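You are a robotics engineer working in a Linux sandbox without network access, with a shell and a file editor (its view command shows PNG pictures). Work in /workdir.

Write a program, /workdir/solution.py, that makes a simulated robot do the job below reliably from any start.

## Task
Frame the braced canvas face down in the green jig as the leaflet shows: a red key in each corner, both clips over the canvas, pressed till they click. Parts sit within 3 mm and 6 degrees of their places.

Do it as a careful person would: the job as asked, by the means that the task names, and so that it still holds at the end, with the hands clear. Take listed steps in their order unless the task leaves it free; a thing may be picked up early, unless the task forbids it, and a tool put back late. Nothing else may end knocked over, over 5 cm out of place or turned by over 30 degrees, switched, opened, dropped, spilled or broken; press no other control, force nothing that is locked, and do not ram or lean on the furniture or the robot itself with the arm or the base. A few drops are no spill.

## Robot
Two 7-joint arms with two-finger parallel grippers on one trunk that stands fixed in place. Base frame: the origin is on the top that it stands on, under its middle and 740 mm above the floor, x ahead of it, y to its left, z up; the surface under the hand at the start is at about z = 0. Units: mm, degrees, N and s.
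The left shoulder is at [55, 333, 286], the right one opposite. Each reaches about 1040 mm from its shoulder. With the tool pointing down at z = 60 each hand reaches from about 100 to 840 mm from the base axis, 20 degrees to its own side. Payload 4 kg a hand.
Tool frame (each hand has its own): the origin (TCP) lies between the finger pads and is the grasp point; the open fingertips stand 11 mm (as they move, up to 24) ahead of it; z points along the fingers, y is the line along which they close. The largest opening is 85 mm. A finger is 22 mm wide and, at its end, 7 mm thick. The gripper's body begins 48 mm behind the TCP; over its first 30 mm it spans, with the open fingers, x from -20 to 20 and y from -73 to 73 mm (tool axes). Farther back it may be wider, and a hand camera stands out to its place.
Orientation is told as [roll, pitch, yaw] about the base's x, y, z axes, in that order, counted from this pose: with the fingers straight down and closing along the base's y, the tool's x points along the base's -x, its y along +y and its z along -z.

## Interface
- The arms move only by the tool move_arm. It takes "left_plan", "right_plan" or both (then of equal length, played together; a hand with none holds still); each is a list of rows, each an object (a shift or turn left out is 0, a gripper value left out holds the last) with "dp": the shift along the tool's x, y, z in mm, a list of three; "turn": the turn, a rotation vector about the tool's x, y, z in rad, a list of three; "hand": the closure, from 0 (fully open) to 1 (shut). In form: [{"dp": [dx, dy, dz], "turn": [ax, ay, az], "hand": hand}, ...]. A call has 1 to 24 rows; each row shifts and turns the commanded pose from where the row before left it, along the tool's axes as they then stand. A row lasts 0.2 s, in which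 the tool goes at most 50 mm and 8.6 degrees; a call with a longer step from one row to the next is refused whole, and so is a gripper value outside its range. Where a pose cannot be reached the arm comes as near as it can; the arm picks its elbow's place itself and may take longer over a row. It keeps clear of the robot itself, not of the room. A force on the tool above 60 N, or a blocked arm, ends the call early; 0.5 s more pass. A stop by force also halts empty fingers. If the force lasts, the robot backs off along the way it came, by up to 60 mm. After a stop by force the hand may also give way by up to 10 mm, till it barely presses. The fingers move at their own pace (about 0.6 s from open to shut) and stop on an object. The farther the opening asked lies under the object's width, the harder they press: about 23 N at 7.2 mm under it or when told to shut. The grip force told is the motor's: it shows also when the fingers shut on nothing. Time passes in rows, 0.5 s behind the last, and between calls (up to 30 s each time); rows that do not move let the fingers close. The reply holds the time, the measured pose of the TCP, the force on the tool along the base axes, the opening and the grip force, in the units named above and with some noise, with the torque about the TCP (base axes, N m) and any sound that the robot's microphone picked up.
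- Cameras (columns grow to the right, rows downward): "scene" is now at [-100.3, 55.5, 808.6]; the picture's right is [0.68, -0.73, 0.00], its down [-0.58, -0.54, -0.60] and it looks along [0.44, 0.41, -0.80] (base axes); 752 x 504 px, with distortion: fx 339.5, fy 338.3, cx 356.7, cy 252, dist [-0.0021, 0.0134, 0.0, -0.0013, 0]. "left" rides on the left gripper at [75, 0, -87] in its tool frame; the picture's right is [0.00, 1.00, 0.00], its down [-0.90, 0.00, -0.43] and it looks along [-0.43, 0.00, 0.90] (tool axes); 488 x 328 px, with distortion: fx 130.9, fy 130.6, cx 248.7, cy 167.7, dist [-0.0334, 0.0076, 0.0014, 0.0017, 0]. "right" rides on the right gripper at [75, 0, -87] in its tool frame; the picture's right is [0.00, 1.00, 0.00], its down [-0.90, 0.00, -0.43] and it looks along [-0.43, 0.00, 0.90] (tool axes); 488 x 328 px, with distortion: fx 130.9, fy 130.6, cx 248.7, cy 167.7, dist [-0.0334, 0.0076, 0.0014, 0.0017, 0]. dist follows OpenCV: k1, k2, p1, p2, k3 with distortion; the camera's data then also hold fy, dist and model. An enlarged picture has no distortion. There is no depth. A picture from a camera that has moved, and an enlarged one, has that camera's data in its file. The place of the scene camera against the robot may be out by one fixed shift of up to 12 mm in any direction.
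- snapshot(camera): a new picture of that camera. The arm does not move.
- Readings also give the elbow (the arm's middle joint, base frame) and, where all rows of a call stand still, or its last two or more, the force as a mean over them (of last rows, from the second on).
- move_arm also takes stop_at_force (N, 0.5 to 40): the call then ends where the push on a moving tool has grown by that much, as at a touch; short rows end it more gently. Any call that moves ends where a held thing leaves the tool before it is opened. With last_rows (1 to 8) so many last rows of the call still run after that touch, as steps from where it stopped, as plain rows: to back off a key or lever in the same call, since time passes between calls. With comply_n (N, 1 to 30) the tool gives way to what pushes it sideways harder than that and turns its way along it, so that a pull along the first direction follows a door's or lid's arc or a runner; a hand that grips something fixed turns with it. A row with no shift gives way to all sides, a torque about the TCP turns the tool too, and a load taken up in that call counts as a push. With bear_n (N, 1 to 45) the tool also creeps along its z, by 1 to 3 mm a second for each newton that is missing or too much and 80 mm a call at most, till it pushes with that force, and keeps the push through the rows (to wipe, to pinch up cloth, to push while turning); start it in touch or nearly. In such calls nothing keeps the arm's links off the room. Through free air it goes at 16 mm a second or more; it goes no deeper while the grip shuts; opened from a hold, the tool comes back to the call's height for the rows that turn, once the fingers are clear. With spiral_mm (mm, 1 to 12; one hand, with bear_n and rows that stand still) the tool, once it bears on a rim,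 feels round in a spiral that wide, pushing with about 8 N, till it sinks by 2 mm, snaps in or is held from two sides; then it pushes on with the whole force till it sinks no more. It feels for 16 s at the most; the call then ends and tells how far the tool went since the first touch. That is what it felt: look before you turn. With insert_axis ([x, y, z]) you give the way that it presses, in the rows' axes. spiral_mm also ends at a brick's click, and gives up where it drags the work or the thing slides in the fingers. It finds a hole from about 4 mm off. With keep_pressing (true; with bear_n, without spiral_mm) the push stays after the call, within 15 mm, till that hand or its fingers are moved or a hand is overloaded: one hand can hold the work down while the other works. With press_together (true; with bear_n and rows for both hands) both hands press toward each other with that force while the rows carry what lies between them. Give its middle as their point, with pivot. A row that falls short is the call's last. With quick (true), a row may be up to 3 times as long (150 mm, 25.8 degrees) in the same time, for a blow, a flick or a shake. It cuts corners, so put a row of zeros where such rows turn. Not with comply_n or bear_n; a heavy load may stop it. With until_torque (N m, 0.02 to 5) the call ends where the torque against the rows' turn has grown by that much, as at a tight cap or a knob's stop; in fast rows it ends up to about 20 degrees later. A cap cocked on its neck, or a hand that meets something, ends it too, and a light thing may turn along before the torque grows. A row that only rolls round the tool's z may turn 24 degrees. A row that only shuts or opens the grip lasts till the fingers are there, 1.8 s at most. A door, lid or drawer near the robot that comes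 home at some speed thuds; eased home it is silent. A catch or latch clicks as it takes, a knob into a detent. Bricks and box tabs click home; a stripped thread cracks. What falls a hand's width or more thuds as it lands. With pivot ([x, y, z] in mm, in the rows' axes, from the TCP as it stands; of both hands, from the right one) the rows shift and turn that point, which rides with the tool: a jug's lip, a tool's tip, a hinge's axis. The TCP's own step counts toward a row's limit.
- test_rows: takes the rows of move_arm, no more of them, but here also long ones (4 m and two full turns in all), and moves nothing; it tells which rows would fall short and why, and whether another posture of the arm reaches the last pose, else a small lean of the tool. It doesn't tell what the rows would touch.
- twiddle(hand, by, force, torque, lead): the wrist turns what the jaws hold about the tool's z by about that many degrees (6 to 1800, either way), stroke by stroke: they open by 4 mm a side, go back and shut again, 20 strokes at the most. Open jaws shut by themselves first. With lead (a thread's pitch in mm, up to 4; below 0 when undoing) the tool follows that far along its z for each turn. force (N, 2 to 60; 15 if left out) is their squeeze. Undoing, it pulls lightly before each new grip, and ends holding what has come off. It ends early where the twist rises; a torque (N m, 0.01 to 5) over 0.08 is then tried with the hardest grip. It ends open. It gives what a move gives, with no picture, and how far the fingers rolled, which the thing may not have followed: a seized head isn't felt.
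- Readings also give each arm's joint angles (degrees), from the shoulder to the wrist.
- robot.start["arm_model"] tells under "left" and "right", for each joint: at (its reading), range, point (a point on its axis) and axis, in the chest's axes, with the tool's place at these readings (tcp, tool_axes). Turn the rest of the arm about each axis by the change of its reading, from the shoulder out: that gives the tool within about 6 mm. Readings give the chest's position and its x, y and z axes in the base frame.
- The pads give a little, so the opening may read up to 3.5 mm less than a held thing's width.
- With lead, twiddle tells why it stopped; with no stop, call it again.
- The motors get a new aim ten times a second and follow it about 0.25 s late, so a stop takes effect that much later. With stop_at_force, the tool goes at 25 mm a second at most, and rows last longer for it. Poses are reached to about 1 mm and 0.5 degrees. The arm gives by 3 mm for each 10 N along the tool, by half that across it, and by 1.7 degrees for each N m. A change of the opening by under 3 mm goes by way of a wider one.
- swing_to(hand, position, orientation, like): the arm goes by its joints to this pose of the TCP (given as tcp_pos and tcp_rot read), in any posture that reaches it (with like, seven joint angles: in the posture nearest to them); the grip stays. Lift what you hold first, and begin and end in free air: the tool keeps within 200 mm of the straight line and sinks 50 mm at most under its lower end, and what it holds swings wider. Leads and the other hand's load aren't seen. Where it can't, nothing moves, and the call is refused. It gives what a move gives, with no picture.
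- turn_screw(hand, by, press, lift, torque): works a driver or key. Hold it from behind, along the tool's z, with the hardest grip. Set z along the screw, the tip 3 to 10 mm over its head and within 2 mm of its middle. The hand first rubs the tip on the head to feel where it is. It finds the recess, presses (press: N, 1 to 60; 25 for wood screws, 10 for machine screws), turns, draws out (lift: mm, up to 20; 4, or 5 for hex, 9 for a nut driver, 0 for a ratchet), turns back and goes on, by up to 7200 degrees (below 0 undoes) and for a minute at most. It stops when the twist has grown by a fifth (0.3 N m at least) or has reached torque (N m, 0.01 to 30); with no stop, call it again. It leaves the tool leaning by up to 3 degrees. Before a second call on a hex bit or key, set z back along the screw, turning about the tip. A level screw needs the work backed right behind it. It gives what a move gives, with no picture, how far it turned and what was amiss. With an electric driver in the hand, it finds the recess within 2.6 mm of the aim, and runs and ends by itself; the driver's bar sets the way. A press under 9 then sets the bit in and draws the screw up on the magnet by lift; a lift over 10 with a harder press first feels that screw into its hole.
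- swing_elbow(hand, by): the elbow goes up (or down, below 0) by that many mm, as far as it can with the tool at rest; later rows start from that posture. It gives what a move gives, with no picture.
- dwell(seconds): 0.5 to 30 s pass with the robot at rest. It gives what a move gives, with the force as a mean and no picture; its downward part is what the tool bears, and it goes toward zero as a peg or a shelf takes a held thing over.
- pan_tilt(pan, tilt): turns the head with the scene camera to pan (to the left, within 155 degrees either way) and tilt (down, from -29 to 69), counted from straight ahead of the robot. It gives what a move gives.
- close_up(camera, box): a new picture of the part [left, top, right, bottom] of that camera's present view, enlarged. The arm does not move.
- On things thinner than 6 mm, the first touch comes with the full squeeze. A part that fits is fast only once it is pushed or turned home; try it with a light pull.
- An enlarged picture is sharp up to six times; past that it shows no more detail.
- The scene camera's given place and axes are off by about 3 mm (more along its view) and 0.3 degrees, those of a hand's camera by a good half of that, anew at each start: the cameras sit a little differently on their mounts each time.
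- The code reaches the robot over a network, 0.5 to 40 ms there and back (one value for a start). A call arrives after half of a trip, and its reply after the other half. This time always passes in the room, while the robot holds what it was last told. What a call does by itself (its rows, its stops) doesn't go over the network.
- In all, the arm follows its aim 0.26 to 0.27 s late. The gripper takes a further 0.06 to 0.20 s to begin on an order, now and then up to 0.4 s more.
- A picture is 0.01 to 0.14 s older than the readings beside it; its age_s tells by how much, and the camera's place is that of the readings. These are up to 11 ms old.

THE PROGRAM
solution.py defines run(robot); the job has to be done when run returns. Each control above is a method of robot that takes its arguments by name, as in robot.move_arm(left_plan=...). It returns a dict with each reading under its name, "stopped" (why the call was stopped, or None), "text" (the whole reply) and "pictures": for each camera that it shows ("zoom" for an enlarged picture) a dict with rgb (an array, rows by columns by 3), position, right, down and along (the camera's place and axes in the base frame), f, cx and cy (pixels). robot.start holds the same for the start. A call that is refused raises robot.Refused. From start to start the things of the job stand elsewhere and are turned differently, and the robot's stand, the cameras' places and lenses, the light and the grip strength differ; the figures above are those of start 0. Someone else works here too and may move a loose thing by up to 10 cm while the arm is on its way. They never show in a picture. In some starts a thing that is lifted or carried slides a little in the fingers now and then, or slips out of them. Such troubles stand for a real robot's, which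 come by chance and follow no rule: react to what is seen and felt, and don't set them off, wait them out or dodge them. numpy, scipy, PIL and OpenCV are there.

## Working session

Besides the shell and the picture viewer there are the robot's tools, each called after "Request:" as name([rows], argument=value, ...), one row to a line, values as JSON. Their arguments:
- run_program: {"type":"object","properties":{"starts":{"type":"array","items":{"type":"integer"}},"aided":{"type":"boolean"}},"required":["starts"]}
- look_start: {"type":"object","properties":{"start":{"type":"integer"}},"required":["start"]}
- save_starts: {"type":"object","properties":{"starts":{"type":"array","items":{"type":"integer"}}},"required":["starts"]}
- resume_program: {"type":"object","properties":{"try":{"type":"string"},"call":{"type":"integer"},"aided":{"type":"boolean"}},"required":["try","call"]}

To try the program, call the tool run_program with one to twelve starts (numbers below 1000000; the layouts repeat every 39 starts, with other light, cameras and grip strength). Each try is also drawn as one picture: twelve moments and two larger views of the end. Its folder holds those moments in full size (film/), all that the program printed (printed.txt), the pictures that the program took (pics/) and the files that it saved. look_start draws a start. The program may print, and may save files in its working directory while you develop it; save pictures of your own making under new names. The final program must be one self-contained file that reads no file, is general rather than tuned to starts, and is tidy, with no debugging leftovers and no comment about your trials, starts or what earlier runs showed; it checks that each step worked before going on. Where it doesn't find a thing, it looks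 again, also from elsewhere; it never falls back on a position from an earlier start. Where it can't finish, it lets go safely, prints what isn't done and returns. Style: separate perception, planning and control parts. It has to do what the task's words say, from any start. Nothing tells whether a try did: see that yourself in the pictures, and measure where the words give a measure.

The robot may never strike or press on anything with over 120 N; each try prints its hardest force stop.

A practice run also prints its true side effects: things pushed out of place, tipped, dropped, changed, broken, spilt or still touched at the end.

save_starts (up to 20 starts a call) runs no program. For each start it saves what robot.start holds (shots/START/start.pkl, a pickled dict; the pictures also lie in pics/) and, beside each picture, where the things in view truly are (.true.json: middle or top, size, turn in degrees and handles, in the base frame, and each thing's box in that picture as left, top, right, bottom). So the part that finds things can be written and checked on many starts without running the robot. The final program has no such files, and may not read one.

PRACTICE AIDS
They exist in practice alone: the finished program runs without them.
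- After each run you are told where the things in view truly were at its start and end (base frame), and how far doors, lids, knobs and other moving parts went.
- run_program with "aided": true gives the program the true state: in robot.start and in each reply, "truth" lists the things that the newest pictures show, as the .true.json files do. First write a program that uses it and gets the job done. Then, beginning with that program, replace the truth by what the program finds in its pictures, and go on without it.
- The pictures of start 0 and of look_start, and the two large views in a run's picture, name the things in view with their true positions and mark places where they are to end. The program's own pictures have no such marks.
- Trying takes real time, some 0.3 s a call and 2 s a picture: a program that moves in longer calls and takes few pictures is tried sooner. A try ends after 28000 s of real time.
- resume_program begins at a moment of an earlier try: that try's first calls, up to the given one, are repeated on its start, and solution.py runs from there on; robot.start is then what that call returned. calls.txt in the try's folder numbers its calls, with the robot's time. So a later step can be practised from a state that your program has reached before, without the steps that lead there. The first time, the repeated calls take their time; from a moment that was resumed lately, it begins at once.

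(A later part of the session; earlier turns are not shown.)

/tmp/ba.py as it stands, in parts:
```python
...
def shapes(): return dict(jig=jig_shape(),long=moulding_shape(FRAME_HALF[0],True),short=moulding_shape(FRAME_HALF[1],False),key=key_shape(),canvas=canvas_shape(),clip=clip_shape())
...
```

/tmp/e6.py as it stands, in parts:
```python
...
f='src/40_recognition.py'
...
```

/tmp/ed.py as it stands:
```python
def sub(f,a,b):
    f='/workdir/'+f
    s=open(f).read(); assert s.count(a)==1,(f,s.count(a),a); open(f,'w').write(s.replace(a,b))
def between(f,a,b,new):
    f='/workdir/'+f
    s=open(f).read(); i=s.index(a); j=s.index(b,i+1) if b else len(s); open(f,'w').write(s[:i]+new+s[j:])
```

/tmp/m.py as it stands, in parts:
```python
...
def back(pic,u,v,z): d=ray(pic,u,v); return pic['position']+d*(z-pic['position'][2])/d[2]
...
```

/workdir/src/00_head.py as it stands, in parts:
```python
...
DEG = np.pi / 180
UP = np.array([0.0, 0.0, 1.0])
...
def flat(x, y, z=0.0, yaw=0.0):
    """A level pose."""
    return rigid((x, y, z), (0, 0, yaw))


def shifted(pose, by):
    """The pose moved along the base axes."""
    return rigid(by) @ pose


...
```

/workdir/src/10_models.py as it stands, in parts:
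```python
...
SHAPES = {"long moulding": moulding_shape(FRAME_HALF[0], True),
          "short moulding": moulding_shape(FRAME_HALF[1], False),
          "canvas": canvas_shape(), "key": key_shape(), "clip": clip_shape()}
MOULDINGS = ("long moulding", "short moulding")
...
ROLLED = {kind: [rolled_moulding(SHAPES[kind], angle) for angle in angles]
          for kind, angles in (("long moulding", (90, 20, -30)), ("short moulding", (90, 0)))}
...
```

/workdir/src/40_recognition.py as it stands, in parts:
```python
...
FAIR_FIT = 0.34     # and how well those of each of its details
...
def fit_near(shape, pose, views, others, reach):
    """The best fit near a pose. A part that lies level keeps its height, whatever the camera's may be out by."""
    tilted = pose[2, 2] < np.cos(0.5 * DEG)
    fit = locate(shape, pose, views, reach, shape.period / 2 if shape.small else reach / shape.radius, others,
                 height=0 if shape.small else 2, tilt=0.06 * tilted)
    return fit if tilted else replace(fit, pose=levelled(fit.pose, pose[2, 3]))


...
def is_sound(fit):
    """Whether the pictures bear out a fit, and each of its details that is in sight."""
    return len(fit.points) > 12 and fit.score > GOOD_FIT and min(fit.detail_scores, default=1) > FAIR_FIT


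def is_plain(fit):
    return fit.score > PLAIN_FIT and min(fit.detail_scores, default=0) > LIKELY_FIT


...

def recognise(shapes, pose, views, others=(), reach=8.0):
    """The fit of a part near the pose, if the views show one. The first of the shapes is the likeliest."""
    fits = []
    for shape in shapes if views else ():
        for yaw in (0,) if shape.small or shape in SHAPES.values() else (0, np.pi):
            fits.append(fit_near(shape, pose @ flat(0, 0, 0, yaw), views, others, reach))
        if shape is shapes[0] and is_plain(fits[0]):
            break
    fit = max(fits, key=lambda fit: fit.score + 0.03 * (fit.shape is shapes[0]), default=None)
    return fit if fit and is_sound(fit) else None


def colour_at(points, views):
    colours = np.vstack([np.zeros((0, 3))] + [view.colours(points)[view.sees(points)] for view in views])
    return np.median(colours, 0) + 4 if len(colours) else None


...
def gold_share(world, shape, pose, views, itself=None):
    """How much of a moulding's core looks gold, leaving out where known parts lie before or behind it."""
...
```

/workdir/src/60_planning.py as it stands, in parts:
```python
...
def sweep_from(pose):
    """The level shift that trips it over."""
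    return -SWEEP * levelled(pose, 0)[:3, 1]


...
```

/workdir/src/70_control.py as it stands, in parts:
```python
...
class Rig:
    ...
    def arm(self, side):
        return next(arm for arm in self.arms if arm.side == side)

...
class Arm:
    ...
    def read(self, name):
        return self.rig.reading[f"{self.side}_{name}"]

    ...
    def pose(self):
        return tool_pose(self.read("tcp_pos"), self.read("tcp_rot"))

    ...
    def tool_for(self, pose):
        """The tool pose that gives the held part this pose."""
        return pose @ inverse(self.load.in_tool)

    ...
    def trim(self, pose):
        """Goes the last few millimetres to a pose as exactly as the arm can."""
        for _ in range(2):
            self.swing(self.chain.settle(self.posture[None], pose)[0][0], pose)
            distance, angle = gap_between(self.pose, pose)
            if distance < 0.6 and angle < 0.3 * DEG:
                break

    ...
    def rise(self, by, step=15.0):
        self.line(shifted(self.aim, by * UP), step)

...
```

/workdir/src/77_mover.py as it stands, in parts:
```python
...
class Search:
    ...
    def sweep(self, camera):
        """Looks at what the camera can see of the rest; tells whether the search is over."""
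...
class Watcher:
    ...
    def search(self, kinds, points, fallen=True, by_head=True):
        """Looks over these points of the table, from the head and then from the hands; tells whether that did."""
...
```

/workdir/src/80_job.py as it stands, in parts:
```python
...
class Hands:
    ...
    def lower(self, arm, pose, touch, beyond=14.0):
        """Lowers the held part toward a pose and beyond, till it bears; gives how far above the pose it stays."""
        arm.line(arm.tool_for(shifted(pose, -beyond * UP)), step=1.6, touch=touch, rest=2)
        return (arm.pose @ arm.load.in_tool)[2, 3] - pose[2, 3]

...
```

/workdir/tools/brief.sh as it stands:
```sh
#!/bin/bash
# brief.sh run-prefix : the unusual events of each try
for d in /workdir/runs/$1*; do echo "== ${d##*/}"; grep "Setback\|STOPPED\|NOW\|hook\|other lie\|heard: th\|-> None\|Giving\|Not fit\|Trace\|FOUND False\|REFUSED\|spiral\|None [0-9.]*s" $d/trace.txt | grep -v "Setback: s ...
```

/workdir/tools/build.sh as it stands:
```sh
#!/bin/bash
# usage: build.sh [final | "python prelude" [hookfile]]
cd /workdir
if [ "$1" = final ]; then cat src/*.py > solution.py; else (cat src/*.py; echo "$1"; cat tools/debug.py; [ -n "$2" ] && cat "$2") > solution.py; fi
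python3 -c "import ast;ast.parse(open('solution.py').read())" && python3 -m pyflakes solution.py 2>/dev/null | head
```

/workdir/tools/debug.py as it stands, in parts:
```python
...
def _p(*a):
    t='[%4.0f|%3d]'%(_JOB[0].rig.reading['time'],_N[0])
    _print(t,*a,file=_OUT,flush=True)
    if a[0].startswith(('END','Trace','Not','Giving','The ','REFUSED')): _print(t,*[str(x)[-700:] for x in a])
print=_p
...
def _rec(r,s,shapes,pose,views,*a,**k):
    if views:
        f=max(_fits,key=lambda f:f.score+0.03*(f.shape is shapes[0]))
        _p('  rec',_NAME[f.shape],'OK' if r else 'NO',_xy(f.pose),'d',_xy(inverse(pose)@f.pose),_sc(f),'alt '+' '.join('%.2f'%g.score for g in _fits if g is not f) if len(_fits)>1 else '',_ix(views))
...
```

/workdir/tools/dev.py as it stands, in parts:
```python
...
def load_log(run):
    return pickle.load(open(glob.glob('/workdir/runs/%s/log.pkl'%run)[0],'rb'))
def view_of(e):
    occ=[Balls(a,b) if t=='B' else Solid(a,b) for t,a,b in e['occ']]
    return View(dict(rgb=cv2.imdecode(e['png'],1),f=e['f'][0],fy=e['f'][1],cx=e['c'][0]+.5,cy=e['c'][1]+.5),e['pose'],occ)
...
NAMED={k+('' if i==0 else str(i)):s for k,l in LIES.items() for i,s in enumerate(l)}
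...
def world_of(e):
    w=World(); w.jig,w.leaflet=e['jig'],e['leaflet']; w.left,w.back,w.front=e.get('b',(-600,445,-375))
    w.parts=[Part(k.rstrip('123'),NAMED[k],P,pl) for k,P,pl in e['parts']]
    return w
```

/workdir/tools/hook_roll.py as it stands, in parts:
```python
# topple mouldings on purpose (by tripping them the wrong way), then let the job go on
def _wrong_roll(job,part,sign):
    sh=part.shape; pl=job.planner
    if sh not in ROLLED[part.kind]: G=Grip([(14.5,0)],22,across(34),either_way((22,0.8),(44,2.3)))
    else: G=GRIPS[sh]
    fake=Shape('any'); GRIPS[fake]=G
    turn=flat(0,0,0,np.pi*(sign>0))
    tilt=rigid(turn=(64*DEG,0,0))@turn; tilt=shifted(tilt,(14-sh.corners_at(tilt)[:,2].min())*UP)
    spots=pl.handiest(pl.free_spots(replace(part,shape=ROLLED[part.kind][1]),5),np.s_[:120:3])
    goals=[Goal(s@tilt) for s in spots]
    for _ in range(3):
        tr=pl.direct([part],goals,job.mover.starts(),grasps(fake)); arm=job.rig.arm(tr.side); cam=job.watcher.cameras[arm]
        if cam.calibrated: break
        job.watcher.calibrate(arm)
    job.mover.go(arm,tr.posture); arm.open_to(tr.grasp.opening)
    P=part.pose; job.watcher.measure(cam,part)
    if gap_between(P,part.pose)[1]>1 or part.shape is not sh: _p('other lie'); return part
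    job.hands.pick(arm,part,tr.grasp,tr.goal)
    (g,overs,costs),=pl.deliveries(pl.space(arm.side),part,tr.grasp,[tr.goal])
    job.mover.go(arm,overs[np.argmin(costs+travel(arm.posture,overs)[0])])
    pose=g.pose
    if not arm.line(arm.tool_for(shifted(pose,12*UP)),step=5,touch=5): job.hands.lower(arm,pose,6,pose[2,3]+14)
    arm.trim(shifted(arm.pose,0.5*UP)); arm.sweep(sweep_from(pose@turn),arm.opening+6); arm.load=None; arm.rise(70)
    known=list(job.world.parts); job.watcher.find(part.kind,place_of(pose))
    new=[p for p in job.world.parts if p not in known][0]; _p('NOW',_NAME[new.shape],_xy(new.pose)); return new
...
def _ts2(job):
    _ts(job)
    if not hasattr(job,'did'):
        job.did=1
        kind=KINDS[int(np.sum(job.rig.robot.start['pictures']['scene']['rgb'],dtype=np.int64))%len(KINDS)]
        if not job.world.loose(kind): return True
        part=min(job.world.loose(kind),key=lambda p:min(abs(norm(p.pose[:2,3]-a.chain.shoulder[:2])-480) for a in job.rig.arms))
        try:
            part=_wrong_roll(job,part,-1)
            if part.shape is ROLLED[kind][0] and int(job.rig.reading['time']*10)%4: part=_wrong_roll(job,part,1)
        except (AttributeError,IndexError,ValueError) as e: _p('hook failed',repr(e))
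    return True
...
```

```bash
cd /workdir && cat src/20_fit.py; grep -n "moulding2" runs/024_start86/trace.txt | head -30
```

```text
# ======================================================================================
# Perception, part 1: pictures, and fitting a thing's edges to them
# ======================================================================================

ALL_MOVES = np.eye(6)                   # twists: shifts along and turns about x, y, z
LEVEL_MOVES = ALL_MOVES[[0, 1, 5]]      # those of a thing that lies on a surface


def camera_pose(picture):
    """The pose whose columns are the picture's right, down and along."""
    axes = np.column_stack([picture["right"], picture["down"], picture["along"]])
    return rigid(picture["position"], Rotation.from_matrix(axes).as_rotvec())


class View:
    """A picture, the pose it was taken from, and the bodies that stood in the way."""

    def __init__(self, picture, pose, occluders=()):
        self.rgb = np.asarray(picture["rgb"])
        self.size = np.array(self.rgb.shape[1::-1])
        self.focal = np.array([picture["f"], picture.get("fy", picture["f"])])
        self.centre = np.array([picture["cx"], picture["cy"]]) - 0.5
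        self.pose = pose
        self.occluders = list(occluders)
        self._images = {}

    @property
    def eye(self):
        return place_of(self.pose)

    @cached_property
    def white(self):
        """The brightest colour in the picture."""
        return np.percentile(self.rgb[::2, ::2], 99.7, axis=(0, 1))

    def project(self, points):
        """Pixels of the points; far outside the picture for those behind the camera."""
        local = (np.asarray(points, float) - self.eye) @ self.pose[:3, :3]
        depth = local[..., 2:]
        return np.where(depth > 5, local[..., :2] / np.maximum(depth, 5), 9.0).clip(-9, 9) * self.focal + self.centre

    def contains(self, pixels, border=0):
        return np.all((pixels >= border) & (pixels <= self.size - 1 - border), -1)

    def sees(self, points, border=0, others=()):
        seen = self.contains(self.project(points), border)
        for body in itertools.chain(self.occluders, others):
            if not seen.any():
                break
            seen[seen] = ~body.hides(points[seen], self.eye)
        return seen

    def pixels_per_mm(self, points):
        return self.focal[0] / np.maximum((points - self.eye) @ self.pose[:3, 2], 20)

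    def colours(self, points):
        return sample(self.rgb.astype(np.float32), self.project(points))

    def cue(self, name):
        if name not in self._images:
            self._images[name] = colour_cue(self.rgb, name)
        return self._images[name]

    def edge_field(self, name, blur):
        key = name, round(blur, 1)
        if key not in self._images:
            self._images[key] = edge_field(self.cue(name), key[1])
        return self._images[key]


def sample(image, pixels):
    """Bilinear values of an image at an array of (column, row)."""
    grid = np.asarray(pixels, np.float32).reshape(len(pixels), -1, 2)
    values = cv2.remap(image, grid[..., 0], grid[..., 1], cv2.INTER_LINEAR, borderMode=cv2.BORDER_REPLICATE)
    return values.reshape(pixels.shape[:-1] + (-1,))


def colour_cue(rgb, name):
    """Channels, free of the overall brightness, in which a kind of edge stands out."""
    image = cv2.GaussianBlur(rgb.astype(np.float32), (0, 0), 0.6)
    r, g, b = np.moveaxis(image, -1, 0)
    grey = (r + g + b) / 3
    level = cv2.GaussianBlur(grey, (0, 0), 6) + 12
    if name == "red":
        channels = [np.maximum(r - 1.25 * g - 4, 0) / level]
    elif name == "green":
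        channels = [2.5 * (g - r) / level]
    elif name == "dark":
        channels = [np.log(grey + 8), 3 * cv2.GaussianBlur(np.log((b + 8) / (r + 8)), (0, 0), 1)]
    else:
        channels = [grey / level, 0.7 * (r - b) / level]
    return np.stack(channels, -1)


def edge_field(cue, blur, valid=np.s_[:]):
    """At each pixel, the direction across an edge (doubled angle) times its strength from 0 to 1."""
    gx, gy = (cv2.Sobel(cue, cv2.CV_32F, *order, scale=1 / 8).reshape(cue.shape) for order in ((1, 0), (0, 1)))
    tensor = np.stack([(gx * gx - gy * gy).sum(-1), 2 * (gx * gy).sum(-1), (gx * gx + gy * gy).sum(-1)], -1)
    tensor = cv2.GaussianBlur(tensor, (0, 0), 0.8)
    energy = tensor[..., 2]
    grain = max(6 * float(np.median(energy[valid].ravel()[::7])), 0.012 ** 2)
    scale = energy + grain + 0.5 * cv2.GaussianBlur(energy, (0, 0), 4)
    return cv2.GaussianBlur(tensor[..., :2] / scale[..., None], (0, 0), blur) * float(np.sqrt(1 + blur * blur / 2))


class EdgePoints:
    """Points along those edges of a shape that one view shows."""

    def __init__(self, shape, pose, view, others=(), spacing=6.0):
        a, b, normal_a, normal_b = np.moveaxis(shape.edges, 1, 0)
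        to_eye = apply(inverse(pose), view.eye) - (a + b) / 2
        front_a, front_b = (normal_a * to_eye).sum(1) > 0, (normal_b * to_eye).sum(1) > 0
        shown = (front_a != front_b) | (shape.sharp & front_a & front_b)
        a, b = a[shown], b[shown]
        pixels = norm(b - a) * view.focal[0] / norm(to_eye[shown])
        counts = np.clip(np.round(pixels / spacing), 1, 150).astype(int)
        edge = np.repeat(np.arange(len(a)), counts)
        share = (np.arange(len(edge)) - (np.cumsum(counts) - counts)[edge] + 0.5) / counts[edge]
        points = apply(pose, a[edge] + share[:, None] * (b - a)[edge])
        along = view.project(points + 0.1 * unit(b - a)[edge] @ pose[:3, :3].T) - view.project(points)
        own = [solid.grown(-0.15) for solid in shape.solids_at(pose)]
        keep = view.sees(points, 4, itertools.chain(own, others))
        keep &= norm(along) > 0.03 * view.pixels_per_mm(points)
        self.view, self.points = view, points[keep]
        self.pixels = view.project(self.points)
        self.along = unit(along[keep])
        self.across = self.along[:, ::-1] * [-1, 1]

    def __len__(self):
        return len(self.points)

    def flow(self, twists, pivot):
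        """Pixel motion (point, twist, 2) for each unit twist about the pivot."""
        step = 1e-3 * (twists[:, :3] + np.cross(twists[:, 3:], self.points[:, None] - pivot))
        return (self.view.project(self.points[:, None] + step) - self.pixels[:, None]) * 1e3

    def rates(self, twists, pivot):
        """The part of that motion which goes across the edges."""
        return np.einsum("ntk,nk->nt", self.flow(twists, pivot), self.across)

    def match(self, cue, reach):
        """Offset across each edge, in pixels, to the best step near it, and how clear that is."""
        offsets = np.arange(-reach - 2, reach + 2.01, 0.5)
        lines = self.pixels[:, None] + offsets[:, None] * self.across[:, None]
        profile = sum(sample(self.view.cue(cue), lines + t * self.along[:, None]) for t in range(-2, 3)) / 5
        energy = (np.gradient(profile, 0.5, axis=1) ** 2).sum(-1)
        strength = np.sqrt(ndimage.gaussian_filter1d(energy, 2.0 if cue == "dark" else 1.0, axis=1))
        is_peak = strength >= ndimage.maximum_filter1d(strength, 3, axis=1)
        is_peak[:, :2] = is_peak[:, -2:] = False
        best = np.argmax(strength * is_peak * np.exp(-0.5 * (offsets / reach) ** 2), 1).clip(1, len(offsets) - 2)
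        rows = np.arange(len(best))
        before, peak, after = (strength[rows, best + i] for i in (-1, 0, 1))
        offset = offsets[best] + 0.25 * (before - after) / np.minimum(before - 2 * peak + after, -1e-9)
        clarity = is_peak[rows, best] * peak ** 2 / (peak ** 2 + 0.015 ** 2)
        return np.where(clarity > 0, offset, 0), clarity

    def doubled_angle(self):
        nx, ny = self.across.T
        return np.c_[nx * nx - ny * ny, 2 * nx * ny]

    def agreement(self, cue):
        """For each point: near 1 if the picture has an edge that runs the same way there, about 0 if not."""
        return (sample(self.view.edge_field(cue, 1.0), self.pixels[:, None])[:, 0] * self.doubled_angle()).sum(1)


def edges_in(views, shape, pose, others=()):
    return [sight for sight in (EdgePoints(shape, pose, view, others) for view in views) if len(sight)]


@dataclass
class Fit:
    """A thing's pose, its edge points that were in sight (in its own frame), and how well the pictures show each."""
    shape: Shape
    pose: np.ndarray
    points: np.ndarray
    found: np.ndarray

    @classmethod
    def judged(cls, shape, pose, views, others=()):
        sights = edges_in(views, shape, pose, others)
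        points = np.vstack([np.zeros((0, 3))] + [sight.points for sight in sights])
        found = np.hstack([[]] + [sight.agreement(shape.cue) for sight in sights])
        return cls(shape, pose, apply(inverse(pose), points), found)

    @property
    def score(self):
        return self.found.sum() / (len(self.found) + 3)

    @property
    def detail_scores(self):
        """The scores of those of the shape's details that were in sight."""
        near = [norm(self.points - point) < self.shape.telling * radius for point, radius in self.shape.details]
        return [self.found[chosen].sum() / (chosen.sum() + 3) for chosen in near if chosen.sum() > 12]


def twisted(pose, twist, pivot):
    return rigid(pivot + twist[:3], twist[3:]) @ shifted(pose, -pivot)


def in_axes(frame, twists):
    """Twists given in the axes of a frame, in base axes."""
    return (twists.reshape(-1, 3) @ frame[:3, :3].T).reshape(-1, 6)


def vote(shape, pose, views, reach, turns, others=(), steps=8, twists=LEVEL_MOVES):
    """The pose whose edges the views bear out best, over a grid of two shifts and the turns."""
    step = reach / steps
    axis = np.arange(-steps, steps + 1) * step
    shifts = np.stack(np.meshgrid(axis, axis), -1).reshape(-1, 2).astype(np.float32)
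    best = (-np.inf, pose)
    for turn in turns:
        turned = twisted(pose, turn * twists[2], place_of(pose))
        total, count = np.zeros(len(shifts)), 8
        for view in views:
            blur = float(np.clip(0.5 * step * view.pixels_per_mm(place_of(pose)), 1, 12))
            found = EdgePoints(shape, turned, view, others, spacing=max(5, 2 * blur))
            if len(found):
                moved = found.pixels[:, None] + shifts @ found.flow(twists[:2], place_of(pose))
                values = sample(view.edge_field(shape.cue, blur), moved) * view.contains(moved)[..., None]
                total += np.einsum("nsk,nk->s", values, found.doubled_angle())
                count += len(found)
        i = np.argmax(total - 1e-6 * norm(shifts))
        if total[i] / count - 1e-6 * abs(turn) > best[0]:
            best = (total[i] / count - 1e-6 * abs(turn), shifted(turned, shifts[i] @ twists[:2, :3]))
    return best[1]


def robust_step(rates, offset, clarity, width, slack, moved):
    """The step that best explains the edges' offsets; `slack` is how far each unknown may be out."""
    step = np.zeros(len(slack))
    for _ in range(5):
        weight = clarity / (1 + ((offset - rates @ step) / (0.4 * width)) ** 2) ** 2 / 4
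        normal = rates.T @ (weight[:, None] * rates) + np.diag(1 / slack ** 2)
        step = np.linalg.solve(normal, rates.T @ (weight * offset) - moved / slack ** 2)
    return step


def refine(shape, pose, views, others=(), twists=LEVEL_MOVES, slack=(5.0, 5.0, 0.1), reach=6.0):
    """Moves the pose by the twists till its edges lie on those in the views."""
    pivot, moved = place_of(pose), np.zeros(len(twists))
    for width in (reach, 0.6 * reach, max(0.35 * reach, 2.0), 2.0, 2.0):
        sights = edges_in(views, shape, pose, others)
        if not sights:
            break
        offset, clarity = np.hstack([sight.match(shape.cue, width) for sight in sights])
        rates = np.vstack([sight.rates(twists, pivot) for sight in sights])
        step = robust_step(rates, offset, clarity, width, np.array(slack), moved)
        moved += step
        pose = twisted(pose, step @ twists, pivot)
    return Fit.judged(shape, pose, views, others)


def align(shape, pose, views, reach, turn, others=(), twists=LEVEL_MOVES):
    """Votes from coarse to fine within `reach` and `turn` of the pose."""
    scale = max(view.pixels_per_mm(place_of(pose)) for view in views)
    while True:
        step = max(reach / 8, 1.5 / scale)
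        count = int(np.ceil(turn * shape.radius / (2 * step)))
        pose = vote(shape, pose, views, reach, np.linspace(-turn, turn, 2 * count + 1), others,
                    max(1, round(reach / step)), twists)
        if step * scale < 3.5:
            return pose
        reach, turn = 2.5 * step, min(turn, 4 * step / shape.radius)


def locate(shape, pose, views, reach, turn, others=(), height=0.0, tilt=0.0):
    """Where a thing is that is within `reach` and `turn` about z of the pose; it may be out in height and tilt too."""
    slack = np.array([5.0, 5.0, height, tilt, tilt, 0.1])
    pose = align(shape, pose, views, reach, turn, others)
    return refine(shape, pose, views, others, ALL_MOVES[slack > 0], slack[slack > 0])


def fit_mount(shape, pose, views, others=()):
    """How a hand camera sits on its mount, from its views of a level thing at several turns of the hand.

    Gives the correction of the camera's pose, which the views have then taken on, and the thing's fit.
    """
    slack = np.r_[8, 8, 0.1, np.full(3, 2.0), np.full(3, 0.4 * DEG)]
    correction, moved = np.eye(4), np.zeros(9)
    for width in (14, 10, 7, 5, 3, 2, 2, 2):
        sights = edges_in(views, shape, pose, others)
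        if not sights:
            break
        offset, clarity = np.hstack([sight.match(shape.cue, width) for sight in sights])
        rates = np.vstack([np.c_[sight.rates(LEVEL_MOVES, place_of(pose)),
                                 -sight.rates(in_axes(sight.view.pose, ALL_MOVES), sight.view.eye)]
                           for sight in sights])
        step = robust_step(rates, offset, clarity, width, slack, moved)
        moved += step
        pose = twisted(pose, step[:3] @ LEVEL_MOVES, place_of(pose))
        change = rigid(step[3:6], step[6:])
        correction = correction @ change
        for view in views:
            view.pose = view.pose @ change
    return correction, Fit.judged(shape, pose, views, others)
56:[ 223|158]   rec short moulding2 OK (278.4 -293.0 -2.1|-177.7) d (0.0 0.0 -2.1|-0.0) 0.88:0.81 alt 0.73 0.19 0.40 0.66 [86, 87, 88]
58:[ 223|158] PLAN short moulding2 right (278.4 -293.0 0.0|-177.7) -> None (162.7 -351.9 31.9|90.0 t61) lean -12 gc 0.7 open 59 cost 3.0 12.9s
59:[ 255|165]   rec short moulding2 OK (277.5 -293.6 -0.1|-177.3) d (0.9 0.5 -0.1|0.4) 0.85:0.60 0.74 alt 0.61 0.87 0.24 0.39 [89, 90, 91]
62:[ 268|170] PLAN short moulding2 right (277.5 -293.6 0.0|-177.3) -> None (162.7 -351.9 31.9|90.0 t61) lean -12 gc 0.7 open 59 cost 1.9 9.7s
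63:[ 279|174]   rec short moulding2 OK (278.3 -296.5 -0.2|-175.9) d (-0.7 3.0 -0.2|1.4) 0.85:0.61 0.75 alt 0.61 0.88 0.23 0.41 [92, 93, 94]
67:[ 290|179] PLAN short moulding2 right (278.3 -296.5 0.0|-175.9) -> None (162.7 -351.9 31.9|90.0 t61) lean -12 gc 0.7 open 59 cost 2.1 11.5s
```

```bash
cd /workdir && cat > /tmp/t47.py <<'EOF'
exec(open('/workdir/tools/dev.py').read())
import re as R, os
for d in sorted(glob.glob('/workdir/runs/02[0-4]_*')):
    run=os.path.basename(d); L=None
    if not os.path.exists(d+'/trace.txt') or not os.path.exists(d+'/log.pkl'): continue
    n=0
    for line in open(d+'/trace.txt'):
        m=R.search(r'rec (\w+ moulding\d) OK \((\S+) (\S+) (\S+)\|(\S+?)( t\d+)?\) d \(.*?\) (\S+ ?[\d. ]*).*?\[([\d, ]+)\]$',line.strip())
        if not m or m[6] or float(m[4])>5 or m[1] not in NAMED: continue
        n+=1
        if n>5: break
        L=L or load_log(run)['log']
        ix=[int(i) for i in m[8].split(',')]; sh=NAMED[m[1]]
        P=flat(float(m[2]),float(m[3]),0,float(m[5])*DEG); views=[view_of(L[i]) for i in ix]
        up=SHAPES[m[1][:-1]]
        fs=[fit_near(up,P@flat(0,0,0,y),views,(),8) for y in (0,np.pi)]
        w=world_of(L[ix[-1]]); w.parts=[]
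        print(run,m[1][0]+m[1][-1],L[ix[0]]['cam'][0],m[7],'g%.2f'%gold_share(w,sh,P,views),'| up',' / '.join('%.2f:'%f.score+' '.join('%.2f'%x for x in f.detail_scores) for f in fs),flush=True)
EOF
timeout 500 python3 /tmp/t47.py
```

```text
021_start45 s2 l 0.66:0.64 0.69  g0.92 | up 0.76: / 0.60:
021_start45 s2 r 0.83:0.84 0.69  g0.98 | up 0.76:0.59 0.34 / 0.53:-0.11
021_start56 s2 l 0.66:0.63 0.73  g0.95 | up 0.82: / 0.72:
022_start45 s1 l 0.63:0.55 0.35  g0.95 | up 0.39: / 0.51:
022_start45 s1 l 0.91:0.78 0.83  g0.96 | up 0.34:-0.02 0.02 / 0.39:0.11 0.07
022_start45 s2 l 0.73:0.64 0.60  g0.93 | up 0.53: / 0.28:
022_start45 s2 l 0.94:0.91 0.90  g0.95 | up 0.48:0.00 0.34 / 0.31:0.03 -0.03
022_start45 s2 l 0.85:0.63 0.78  g0.94 | up 0.64: / 0.48:
023_start85 s1 s 0.75:0.64 0.65  g0.94 | up 0.33: / 0.46:0.20
023_start85 s1 r 0.88:0.82 0.75  g0.91 | up 0.34:0.04 0.00 / 0.39:0.08 0.15
023_start85 s2 s 0.74:0.63 0.66  g0.94 | up 0.49:0.22 / 0.29:0.07
023_start89 l3 l 0.50:0.49 0.40  g0.00 | up 0.35: / 0.43:
024_start86 s2 l 0.88:0.81  g0.97 | up 0.73:0.63 / 0.53:0.12
024_start86 s2 r 0.85:0.60 0.74  g0.96 | up 0.87:0.76 0.79 / 0.61:0.06 -0.00
024_start86 s2 r 0.85:0.61 0.75  g0.96 | up 0.88:0.76 0.79 / 0.60:0.01 -0.07
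```

```bash
cd /workdir && grep -n "moulding2 OK" runs/021_start45/trace.txt runs/021_start56/trace.txt | cut -c1-220; cat tools/show.py
```

```text
runs/021_start45/trace.txt:24:[ 136| 76]   rec short moulding2 OK (510.7 765.9 -0.6|45.0) d (-0.1 0.0 -0.6|0.0) 0.66:0.64 0.69 alt 0.53 [43, 44]
runs/021_start45/trace.txt:51:[ 260|149]   rec short moulding2 OK (119.8 139.0 0.6|179.3) d (0.0 0.0 0.6|-0.0) 0.83:0.84 0.69 alt 0.60 [77, 78, 79]
runs/021_start56/trace.txt:23:[ 113| 70]   rec short moulding2 OK (563.5 370.2 -0.2|45.0) d (-0.1 0.0 -0.2|0.0) 0.66:0.63 0.73 alt 0.59 [38, 39, 40]
# show.py cols scale run:idx,idx[,a-b] ... [o]   (o = overlay the world as it was known right after)
exec(open('/workdir/tools/dev.py').read())
cols=int(sys.argv[1]); sc=float(sys.argv[2]); ims=[]; ov='o' in sys.argv
for a in sys.argv[3:]:
    if a=='o': continue
    run,ix=a.split(':'); L=load_log(run)['log']
    for t in ix.split(','):
        for i in range(int(t.split('-')[0]),int(t.split('-')[-1])+1):
            e=L[i]; v=view_of(e); im=bright(v.rgb)
            if ov:
                items=[(NAMED[k],P) for k,P,_ in e['parts']]+([(NAMED[e['load'][0]],e['tool']@e['load'][1])] if e['load'] else [])
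                for sh,P in items+([(JIG,e['jig'])] if e['jig'] is not None else []):
                    for p in EdgePoints(sh,P,v,spacing=6).pixels: cv2.circle(im,tuple(np.round(p).astype(int).tolist()),1,(255,255,0),-1)
            im=cv2.resize(im,(int(488*sc),int(328*sc)),interpolation=cv2.INTER_AREA)
            cv2.putText(im,'%s:%d %s'%(run[-7:],i,e['cam']),(3,14),0,0.45,(0,255,255),1); ims.append(im)
sheet(ims,cols)
```

```bash
cd /workdir && timeout 200 python3 tools/show.py 3 0.9 021_start45:43,44,77,78,79 021_start56:38,39 024_start86:89,90
```

```text
(no output)
```

View /workdir/view/a.png

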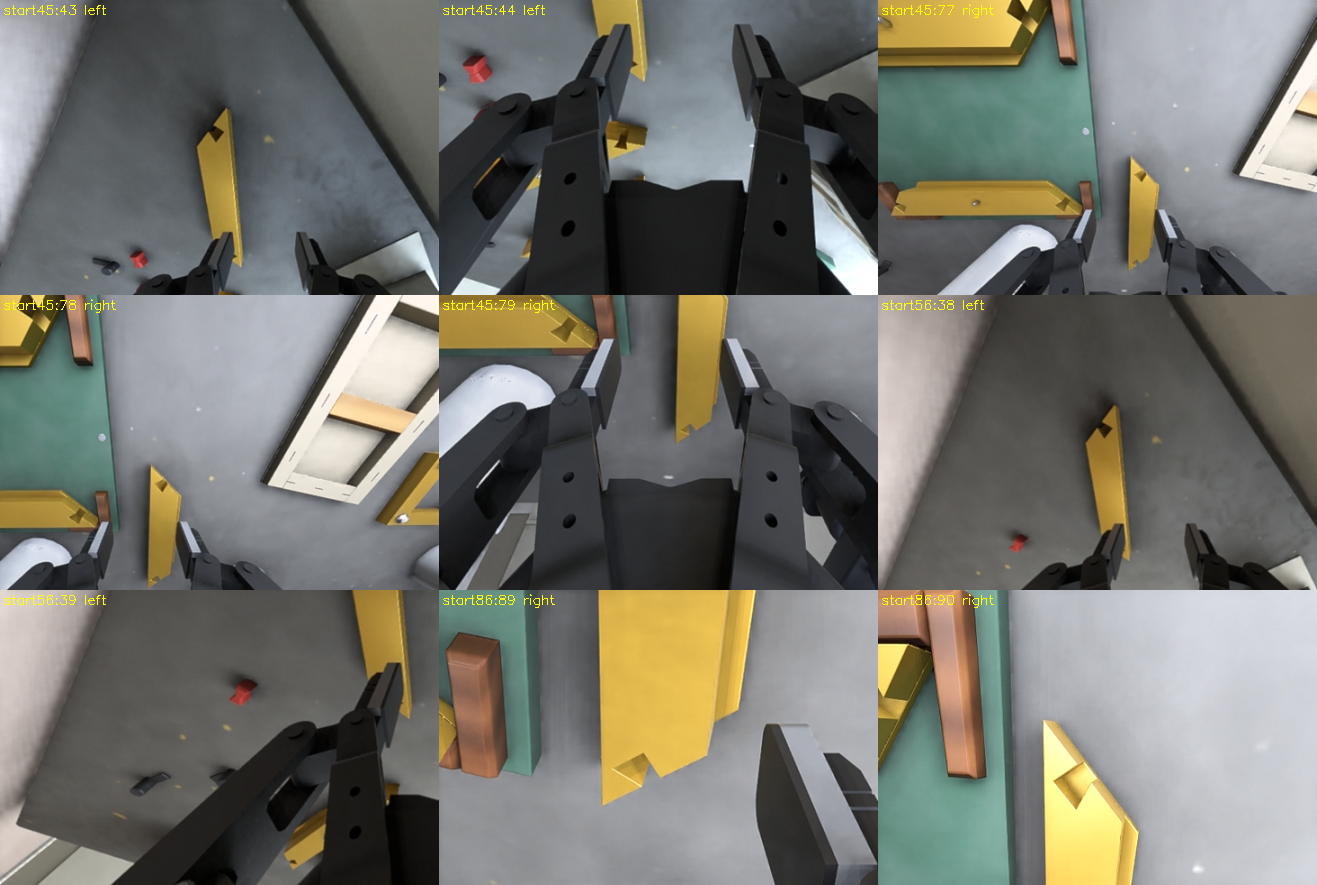

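```bash
cd /workdir && cat > /tmp/e.py <<'EOF'
exec(open('/tmp/ed.py').read())
between('src/40_recognition.py','def recognise(','def colour_at(','''def merit(fit):
    """A fit's score, with credit for a moulding's pockets: little else tells it from one that lies on its back."""
    has_pockets = any(fit.shape is SHAPES[kind] for kind in MOULDINGS)
    return fit.score + 0.4 * has_pockets * np.mean(fit.detail_scores or [FAIR_FIT])


def recognise(shapes, pose, views, others=(), reach=8.0):
    """The fit of a part near the pose, if the views show one. The first of the shapes is the likeliest."""
    fits = []
    for shape in shapes if views else ():
        upright = shape in SHAPES.values()
        for yaw in (0,) if shape.small or upright and shape is shapes[0] else (0, np.pi):
            fits.append(fit_near(shape, pose @ flat(0, 0, 0, yaw), views, others, reach))
        if len(fits) == 1 and is_plain(fits[0]):
            break
    fit = max(fits, key=lambda fit: merit(fit) + 0.03 * (fit.shape is shapes[0]), default=None)
    return fit if fit and is_sound(fit) else None


''')
sub('tools/debug.py','key=lambda f:f.score+0.03','key=lambda f:merit(f)+0.03')
EOF
cat /tmp/ed.py; python3 /tmp/e.py; grep -n "def merit" -B3 -A22 src/40_recognition.py
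```

```text
def sub(f,a,b):
    f='/workdir/'+f
    s=open(f).read(); assert s.count(a)==1,(f,s.count(a),a); open(f,'w').write(s.replace(a,b))
def between(f,a,b,new):
    f='/workdir/'+f
    s=open(f).read(); i=s.index(a); j=s.index(b,i+1) if b else len(s); open(f,'w').write(s[:i]+new+s[j:])
98-    return fit.shape.cue == "gold" and is_plain(fit) and not all(map(world.missing, MOULDINGS))
99-
100-
101:def merit(fit):
102-    """A fit's score, with credit for a moulding's pockets: little else tells it from one that lies on its back."""
103-    has_pockets = any(fit.shape is SHAPES[kind] for kind in MOULDINGS)
104-    return fit.score + 0.4 * has_pockets * np.mean(fit.detail_scores or [FAIR_FIT])
105-
106-
107-def recognise(shapes, pose, views, others=(), reach=8.0):
108-    """The fit of a part near the pose, if the views show one. The first of the shapes is the likeliest."""
109-    fits = []
110-    for shape in shapes if views else ():
111-        upright = shape in SHAPES.values()
112-        for yaw in (0,) if shape.small or upright and shape is shapes[0] else (0, np.pi):
113-            fits.append(fit_near(shape, pose @ flat(0, 0, 0, yaw), views, others, reach))
114-        if len(fits) == 1 and is_plain(fits[0]):
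115-            break
116-    fit = max(fits, key=lambda fit: merit(fit) + 0.03 * (fit.shape is shapes[0]), default=None)
117-    return fit if fit and is_sound(fit) else None
118-
119-
120-def colour_at(points, views):
121-    colours = np.vstack([np.zeros((0, 3))] + [view.colours(points)[view.sees(points)] for view in views])
122-    return np.median(colours, 0) + 4 if len(colours) else None
123-
```

```bash
cd /workdir && ls runs | tr '\n' ' '; tools/brief.sh 020 | cut -c1-130 | head -70
```

```text
002_start1 003_start1 004_start1 005_start1 006_start3 007_start3 008_start3 009_start3 010_start3 011_start3 012_start3 013_start13 014_start39 014_start40 014_start41 014_start42 014_start43 014_start44 014_start45 014_start46 014_start47 014_start48 014_start49 014_start50 015_start0 015_start3 016_start39 016_start42 016_start45 016_start47 016_start49 016_start50 016_start56 016_start58 017_start13 017_start17 017_start3 017_start5 018_start3 018_start44 018_start45 018_start47 018_start49 018_start50 018_start52 018_start58 019_start0 019_start42 019_start45 019_start47 020_start42 020_start43 020_start44 020_start45 020_start49 020_start54 020_start57 020_start58 021_start41 021_start45 021_start49 021_start56 022_start41 022_start45 022_start49 022_start56 023_start41 023_start84 023_start85 023_start88 023_start89 023_start93 023_start95 023_start97 024_start80 024_start84 024_start85 024_start86 024_start89 024_start93 024_start95 024_start97 == 020_start42
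[ 159|104] PLAN short m left (379 -172 0|-177.7) -> None (123 -140 0|135.1) lean 0 gc 5.0
[ 348|205] PLAN key left (60 405 0|46.2) -> None (143 439 0|46.2) lean 60 gc 5.0
[ 381|207] Setback: a key is not where it was seen
[ 405|221] PLAN key left (60 405 0|48.6) -> None (150 405 0|48.6) lean 60 gc 5.0
[ 430|222] Setback: a key is not where it was seen
[ 452|236] PLAN key left (59 405 0|48.4) -> None (149 405 0|48.4) lean 60 gc 5.0
[ 476|237] Setback: a key is not where it was seen
[ 497|251] PLAN key left (59 405 0|48.7) -> None (149 405 0|48.7) lean 60 gc 5.0
[ 520|252] Setback: a key is not where it was seen
[ 542|266] PLAN key left (59 405 0|48.7) -> None (149 405 0|48.7) lean 60 gc 5.0
[ 569|267] Setback: a key is not where it was seen
[ 590|280] PLAN key left (59 405 0|48.6) -> None (149 405 0|48.6) lean 60 gc 5.0
[ 619|281] Setback: a key is not where it was seen
[ 642|295] PLAN key left (59 405 0|48.7) -> None (149 405 0|48.7) lean 60 gc 5.0
[ 670|296] Setback: a key is not where it was seen
[ 693|310] PLAN key left (59 405 0|48.6) -> None (149 405 0|48.6) lean 60 gc 5.0
[ 717|311] Setback: a key is not where it was seen
[ 740|325] PLAN key left (60 405 0|48.5) -> None (150 405 0|48.5) lean 60 gc 5.0
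[ 769|326] Setback: a key is not where it was seen
[ 792|340] PLAN key left (59 405 0|48.7) -> None (149 405 0|48.7) lean 60 gc 5.0
[ 823|341] Setback: a key is not where it was seen
[ 846|355] PLAN key left (59 405 0|48.7) -> None (149 405 0|48.7) lean 60 gc 5.0
[ 872|356] Setback: a key is not where it was seen
[ 894|370] PLAN key left (59 405 0|48.6) -> None (149 405 0|48.6) lean 60 gc 5.0
[ 922|371] Setback: a key is not where it was seen
[ 946|385] PLAN key left (59 405 0|48.6) -> None (149 405 0|48.6) lean 60 gc 5.0
[ 977|386] Setback: a key is not where it was seen
[1001|400] PLAN key left (59 405 0|48.5) -> None (149 405 0|48.5) lean 60 gc 5.0
[1032|401] Setback: a key is not where it was seen
[1056|415] PLAN key left (59 405 0|48.6) -> None (149 405 0|48.6) lean 60 gc 5.0
[1082|416] Giving up: a key is not where it was seen
[1091|418] Not fitted: 1 x key, 1 x canvas, 2 x clip
== 020_start43
[ 187|128] STOPPED swing_to stopped (left hand): the held thing left the tool [array([137.3, 125.6, 108.9])]
[ 300|198] Setback: the fingers closed to 0 mm at a key
[ 305|201] Setback: a key is not where it was seen
[ 354|233] STOPPED swing_to stopped (left hand): the held thing left the tool [array([369.4, 349.5, 108.2])]
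[ 488|321] STOPPED swing_to stopped (left hand): the held thing left the tool [array([343.2, 137.6, 101.8])]
[ 540|361] STOPPED swing_to stopped (left hand): the held thing left the tool [array([569. , 217.6, 110.2])]
== 020_start44
[ 127| 72] PLAN long m left (365 483 0|-0.4) -> None (79 160 0|-135.1) lean 12 gc 3.0
[ 248|134] STOPPED swing_to stopped (right hand): the held thing left the tool [array([295.4, 192.5, 106.9])]
[ 331|162] FOUND False 10 cpu 77
[ 529|211] FOUND False 10 cpu 161
[ 844|290] FOUND False 10 cpu 217
[1130|360] FOUND False 10 cpu 216
[1473|435] FOUND False 10 cpu 218
[1473|435] Giving up: a short m is nowhere to be seen
[1505|437] Not fitted: 1 x short m, 4 x key, 1 x canvas, 2 x clip
== 020_start45
[ 132| 69] Setback: the fingers came down on something at a long m
[ 139| 73] Setback: a long m is not where it was seen
[ 422|237] PLAN key left (62 702 0|-21.4) -> None (389 45 0|-89.9) lean 0 gc 0.0
== 020_start49
[ 109| 65] PLAN long m left (339 530 0|-167.1) -> None (339 500 0|-167.1) lean -12 gc 1.0
[ 365|218] PLAN key right (289 158 0|26.3) -> None (363 215 0|-0.2) lean 12 gc 7.3
[ 397|225] Setback: the fingers closed to 0 mm at a key
[ 399|226] PLAN key right (288 158 0|26.1) -> None (363 215 0|-0.2) lean 12 gc 7.3
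[ 419|232] STOPPED move_arm stopped in row 3 (right hand): the held thing left the tool [array([279.8, 165. ,  50.5])]
[ 438|251] STOPPED swing_to stopped (right hand): the held thing left the tool [array([293.3, 165.9, 104.3])]
== 020_start54
[ 128| 63] Setback: the fingers closed to 0 mm at a long m
[ 131| 68] Setback: a long m is not where it was seen
[ 273|156] PLAN short m right (100 106 0|-8.5) -> None (323 -0 0|-45.0) lean 0 gc 0.0
[ 308|170] PLAN short m right (100 106 0|-8.5) -> None (323 -0 0|-45.0) lean 0 gc 0.0
== 020_start57
== 020_start58
[ 279|188] PLAN key right (280 59 0|32.5) -> None (363 127 0|44.8) lean 12 gc 7.3
[ 305|194] STOPPED move_arm stopped in row 2 (right hand): the held thing left the tool [array([275.9,  67.7,  39.8])]
```

```bash
cd /workdir && cat > /tmp/e.py <<'EOF'
exec(open('/tmp/ed.py').read())
sub('tools/hook_roll.py',"""    if not arm.line(arm.tool_for(shifted(pose,12*UP)),step=5,touch=5): job.hands.lower(arm,pose,6,pose[2,3]+14)
    arm.trim(shifted(arm.pose,0.5*UP)); arm.sweep(sweep_from(pose@turn),arm.opening+6); arm.load=None; arm.rise(70)
""","""    arm.line(arm.tool_for(shifted(pose,(10+8*_TRY[0])*UP)),step=5,touch=5); _TRY[0]+=1
    arm.sweep(sweep_from(pose@turn),arm.opening+40); arm.load=None; arm.rise(60)
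""")
sub('tools/hook_roll.py',"def _wrong_roll(","_TRY=[0]\ndef _wrong_roll(")
between('tools/hook_roll.py',"        try:\n","    return True\nJob","""        for _ in range(4):
          try:
            if part.rolled and (part.shape is not ROLLED[kind][0] or not int(job.rig.reading['time']*10)%4): break
            part=_wrong_roll(job,part,1 if part.rolled else -1)
          except (AttributeError,IndexError,ValueError) as e: _p('hook failed',repr(e)); break
""")
EOF
python3 /tmp/e.py; tools/build.sh "LIMIT=1100; STOP_AFTER='key'; KINDS=['long moulding','long moulding','short moulding']" tools/hook_roll.py
```

```text
(no output)
```

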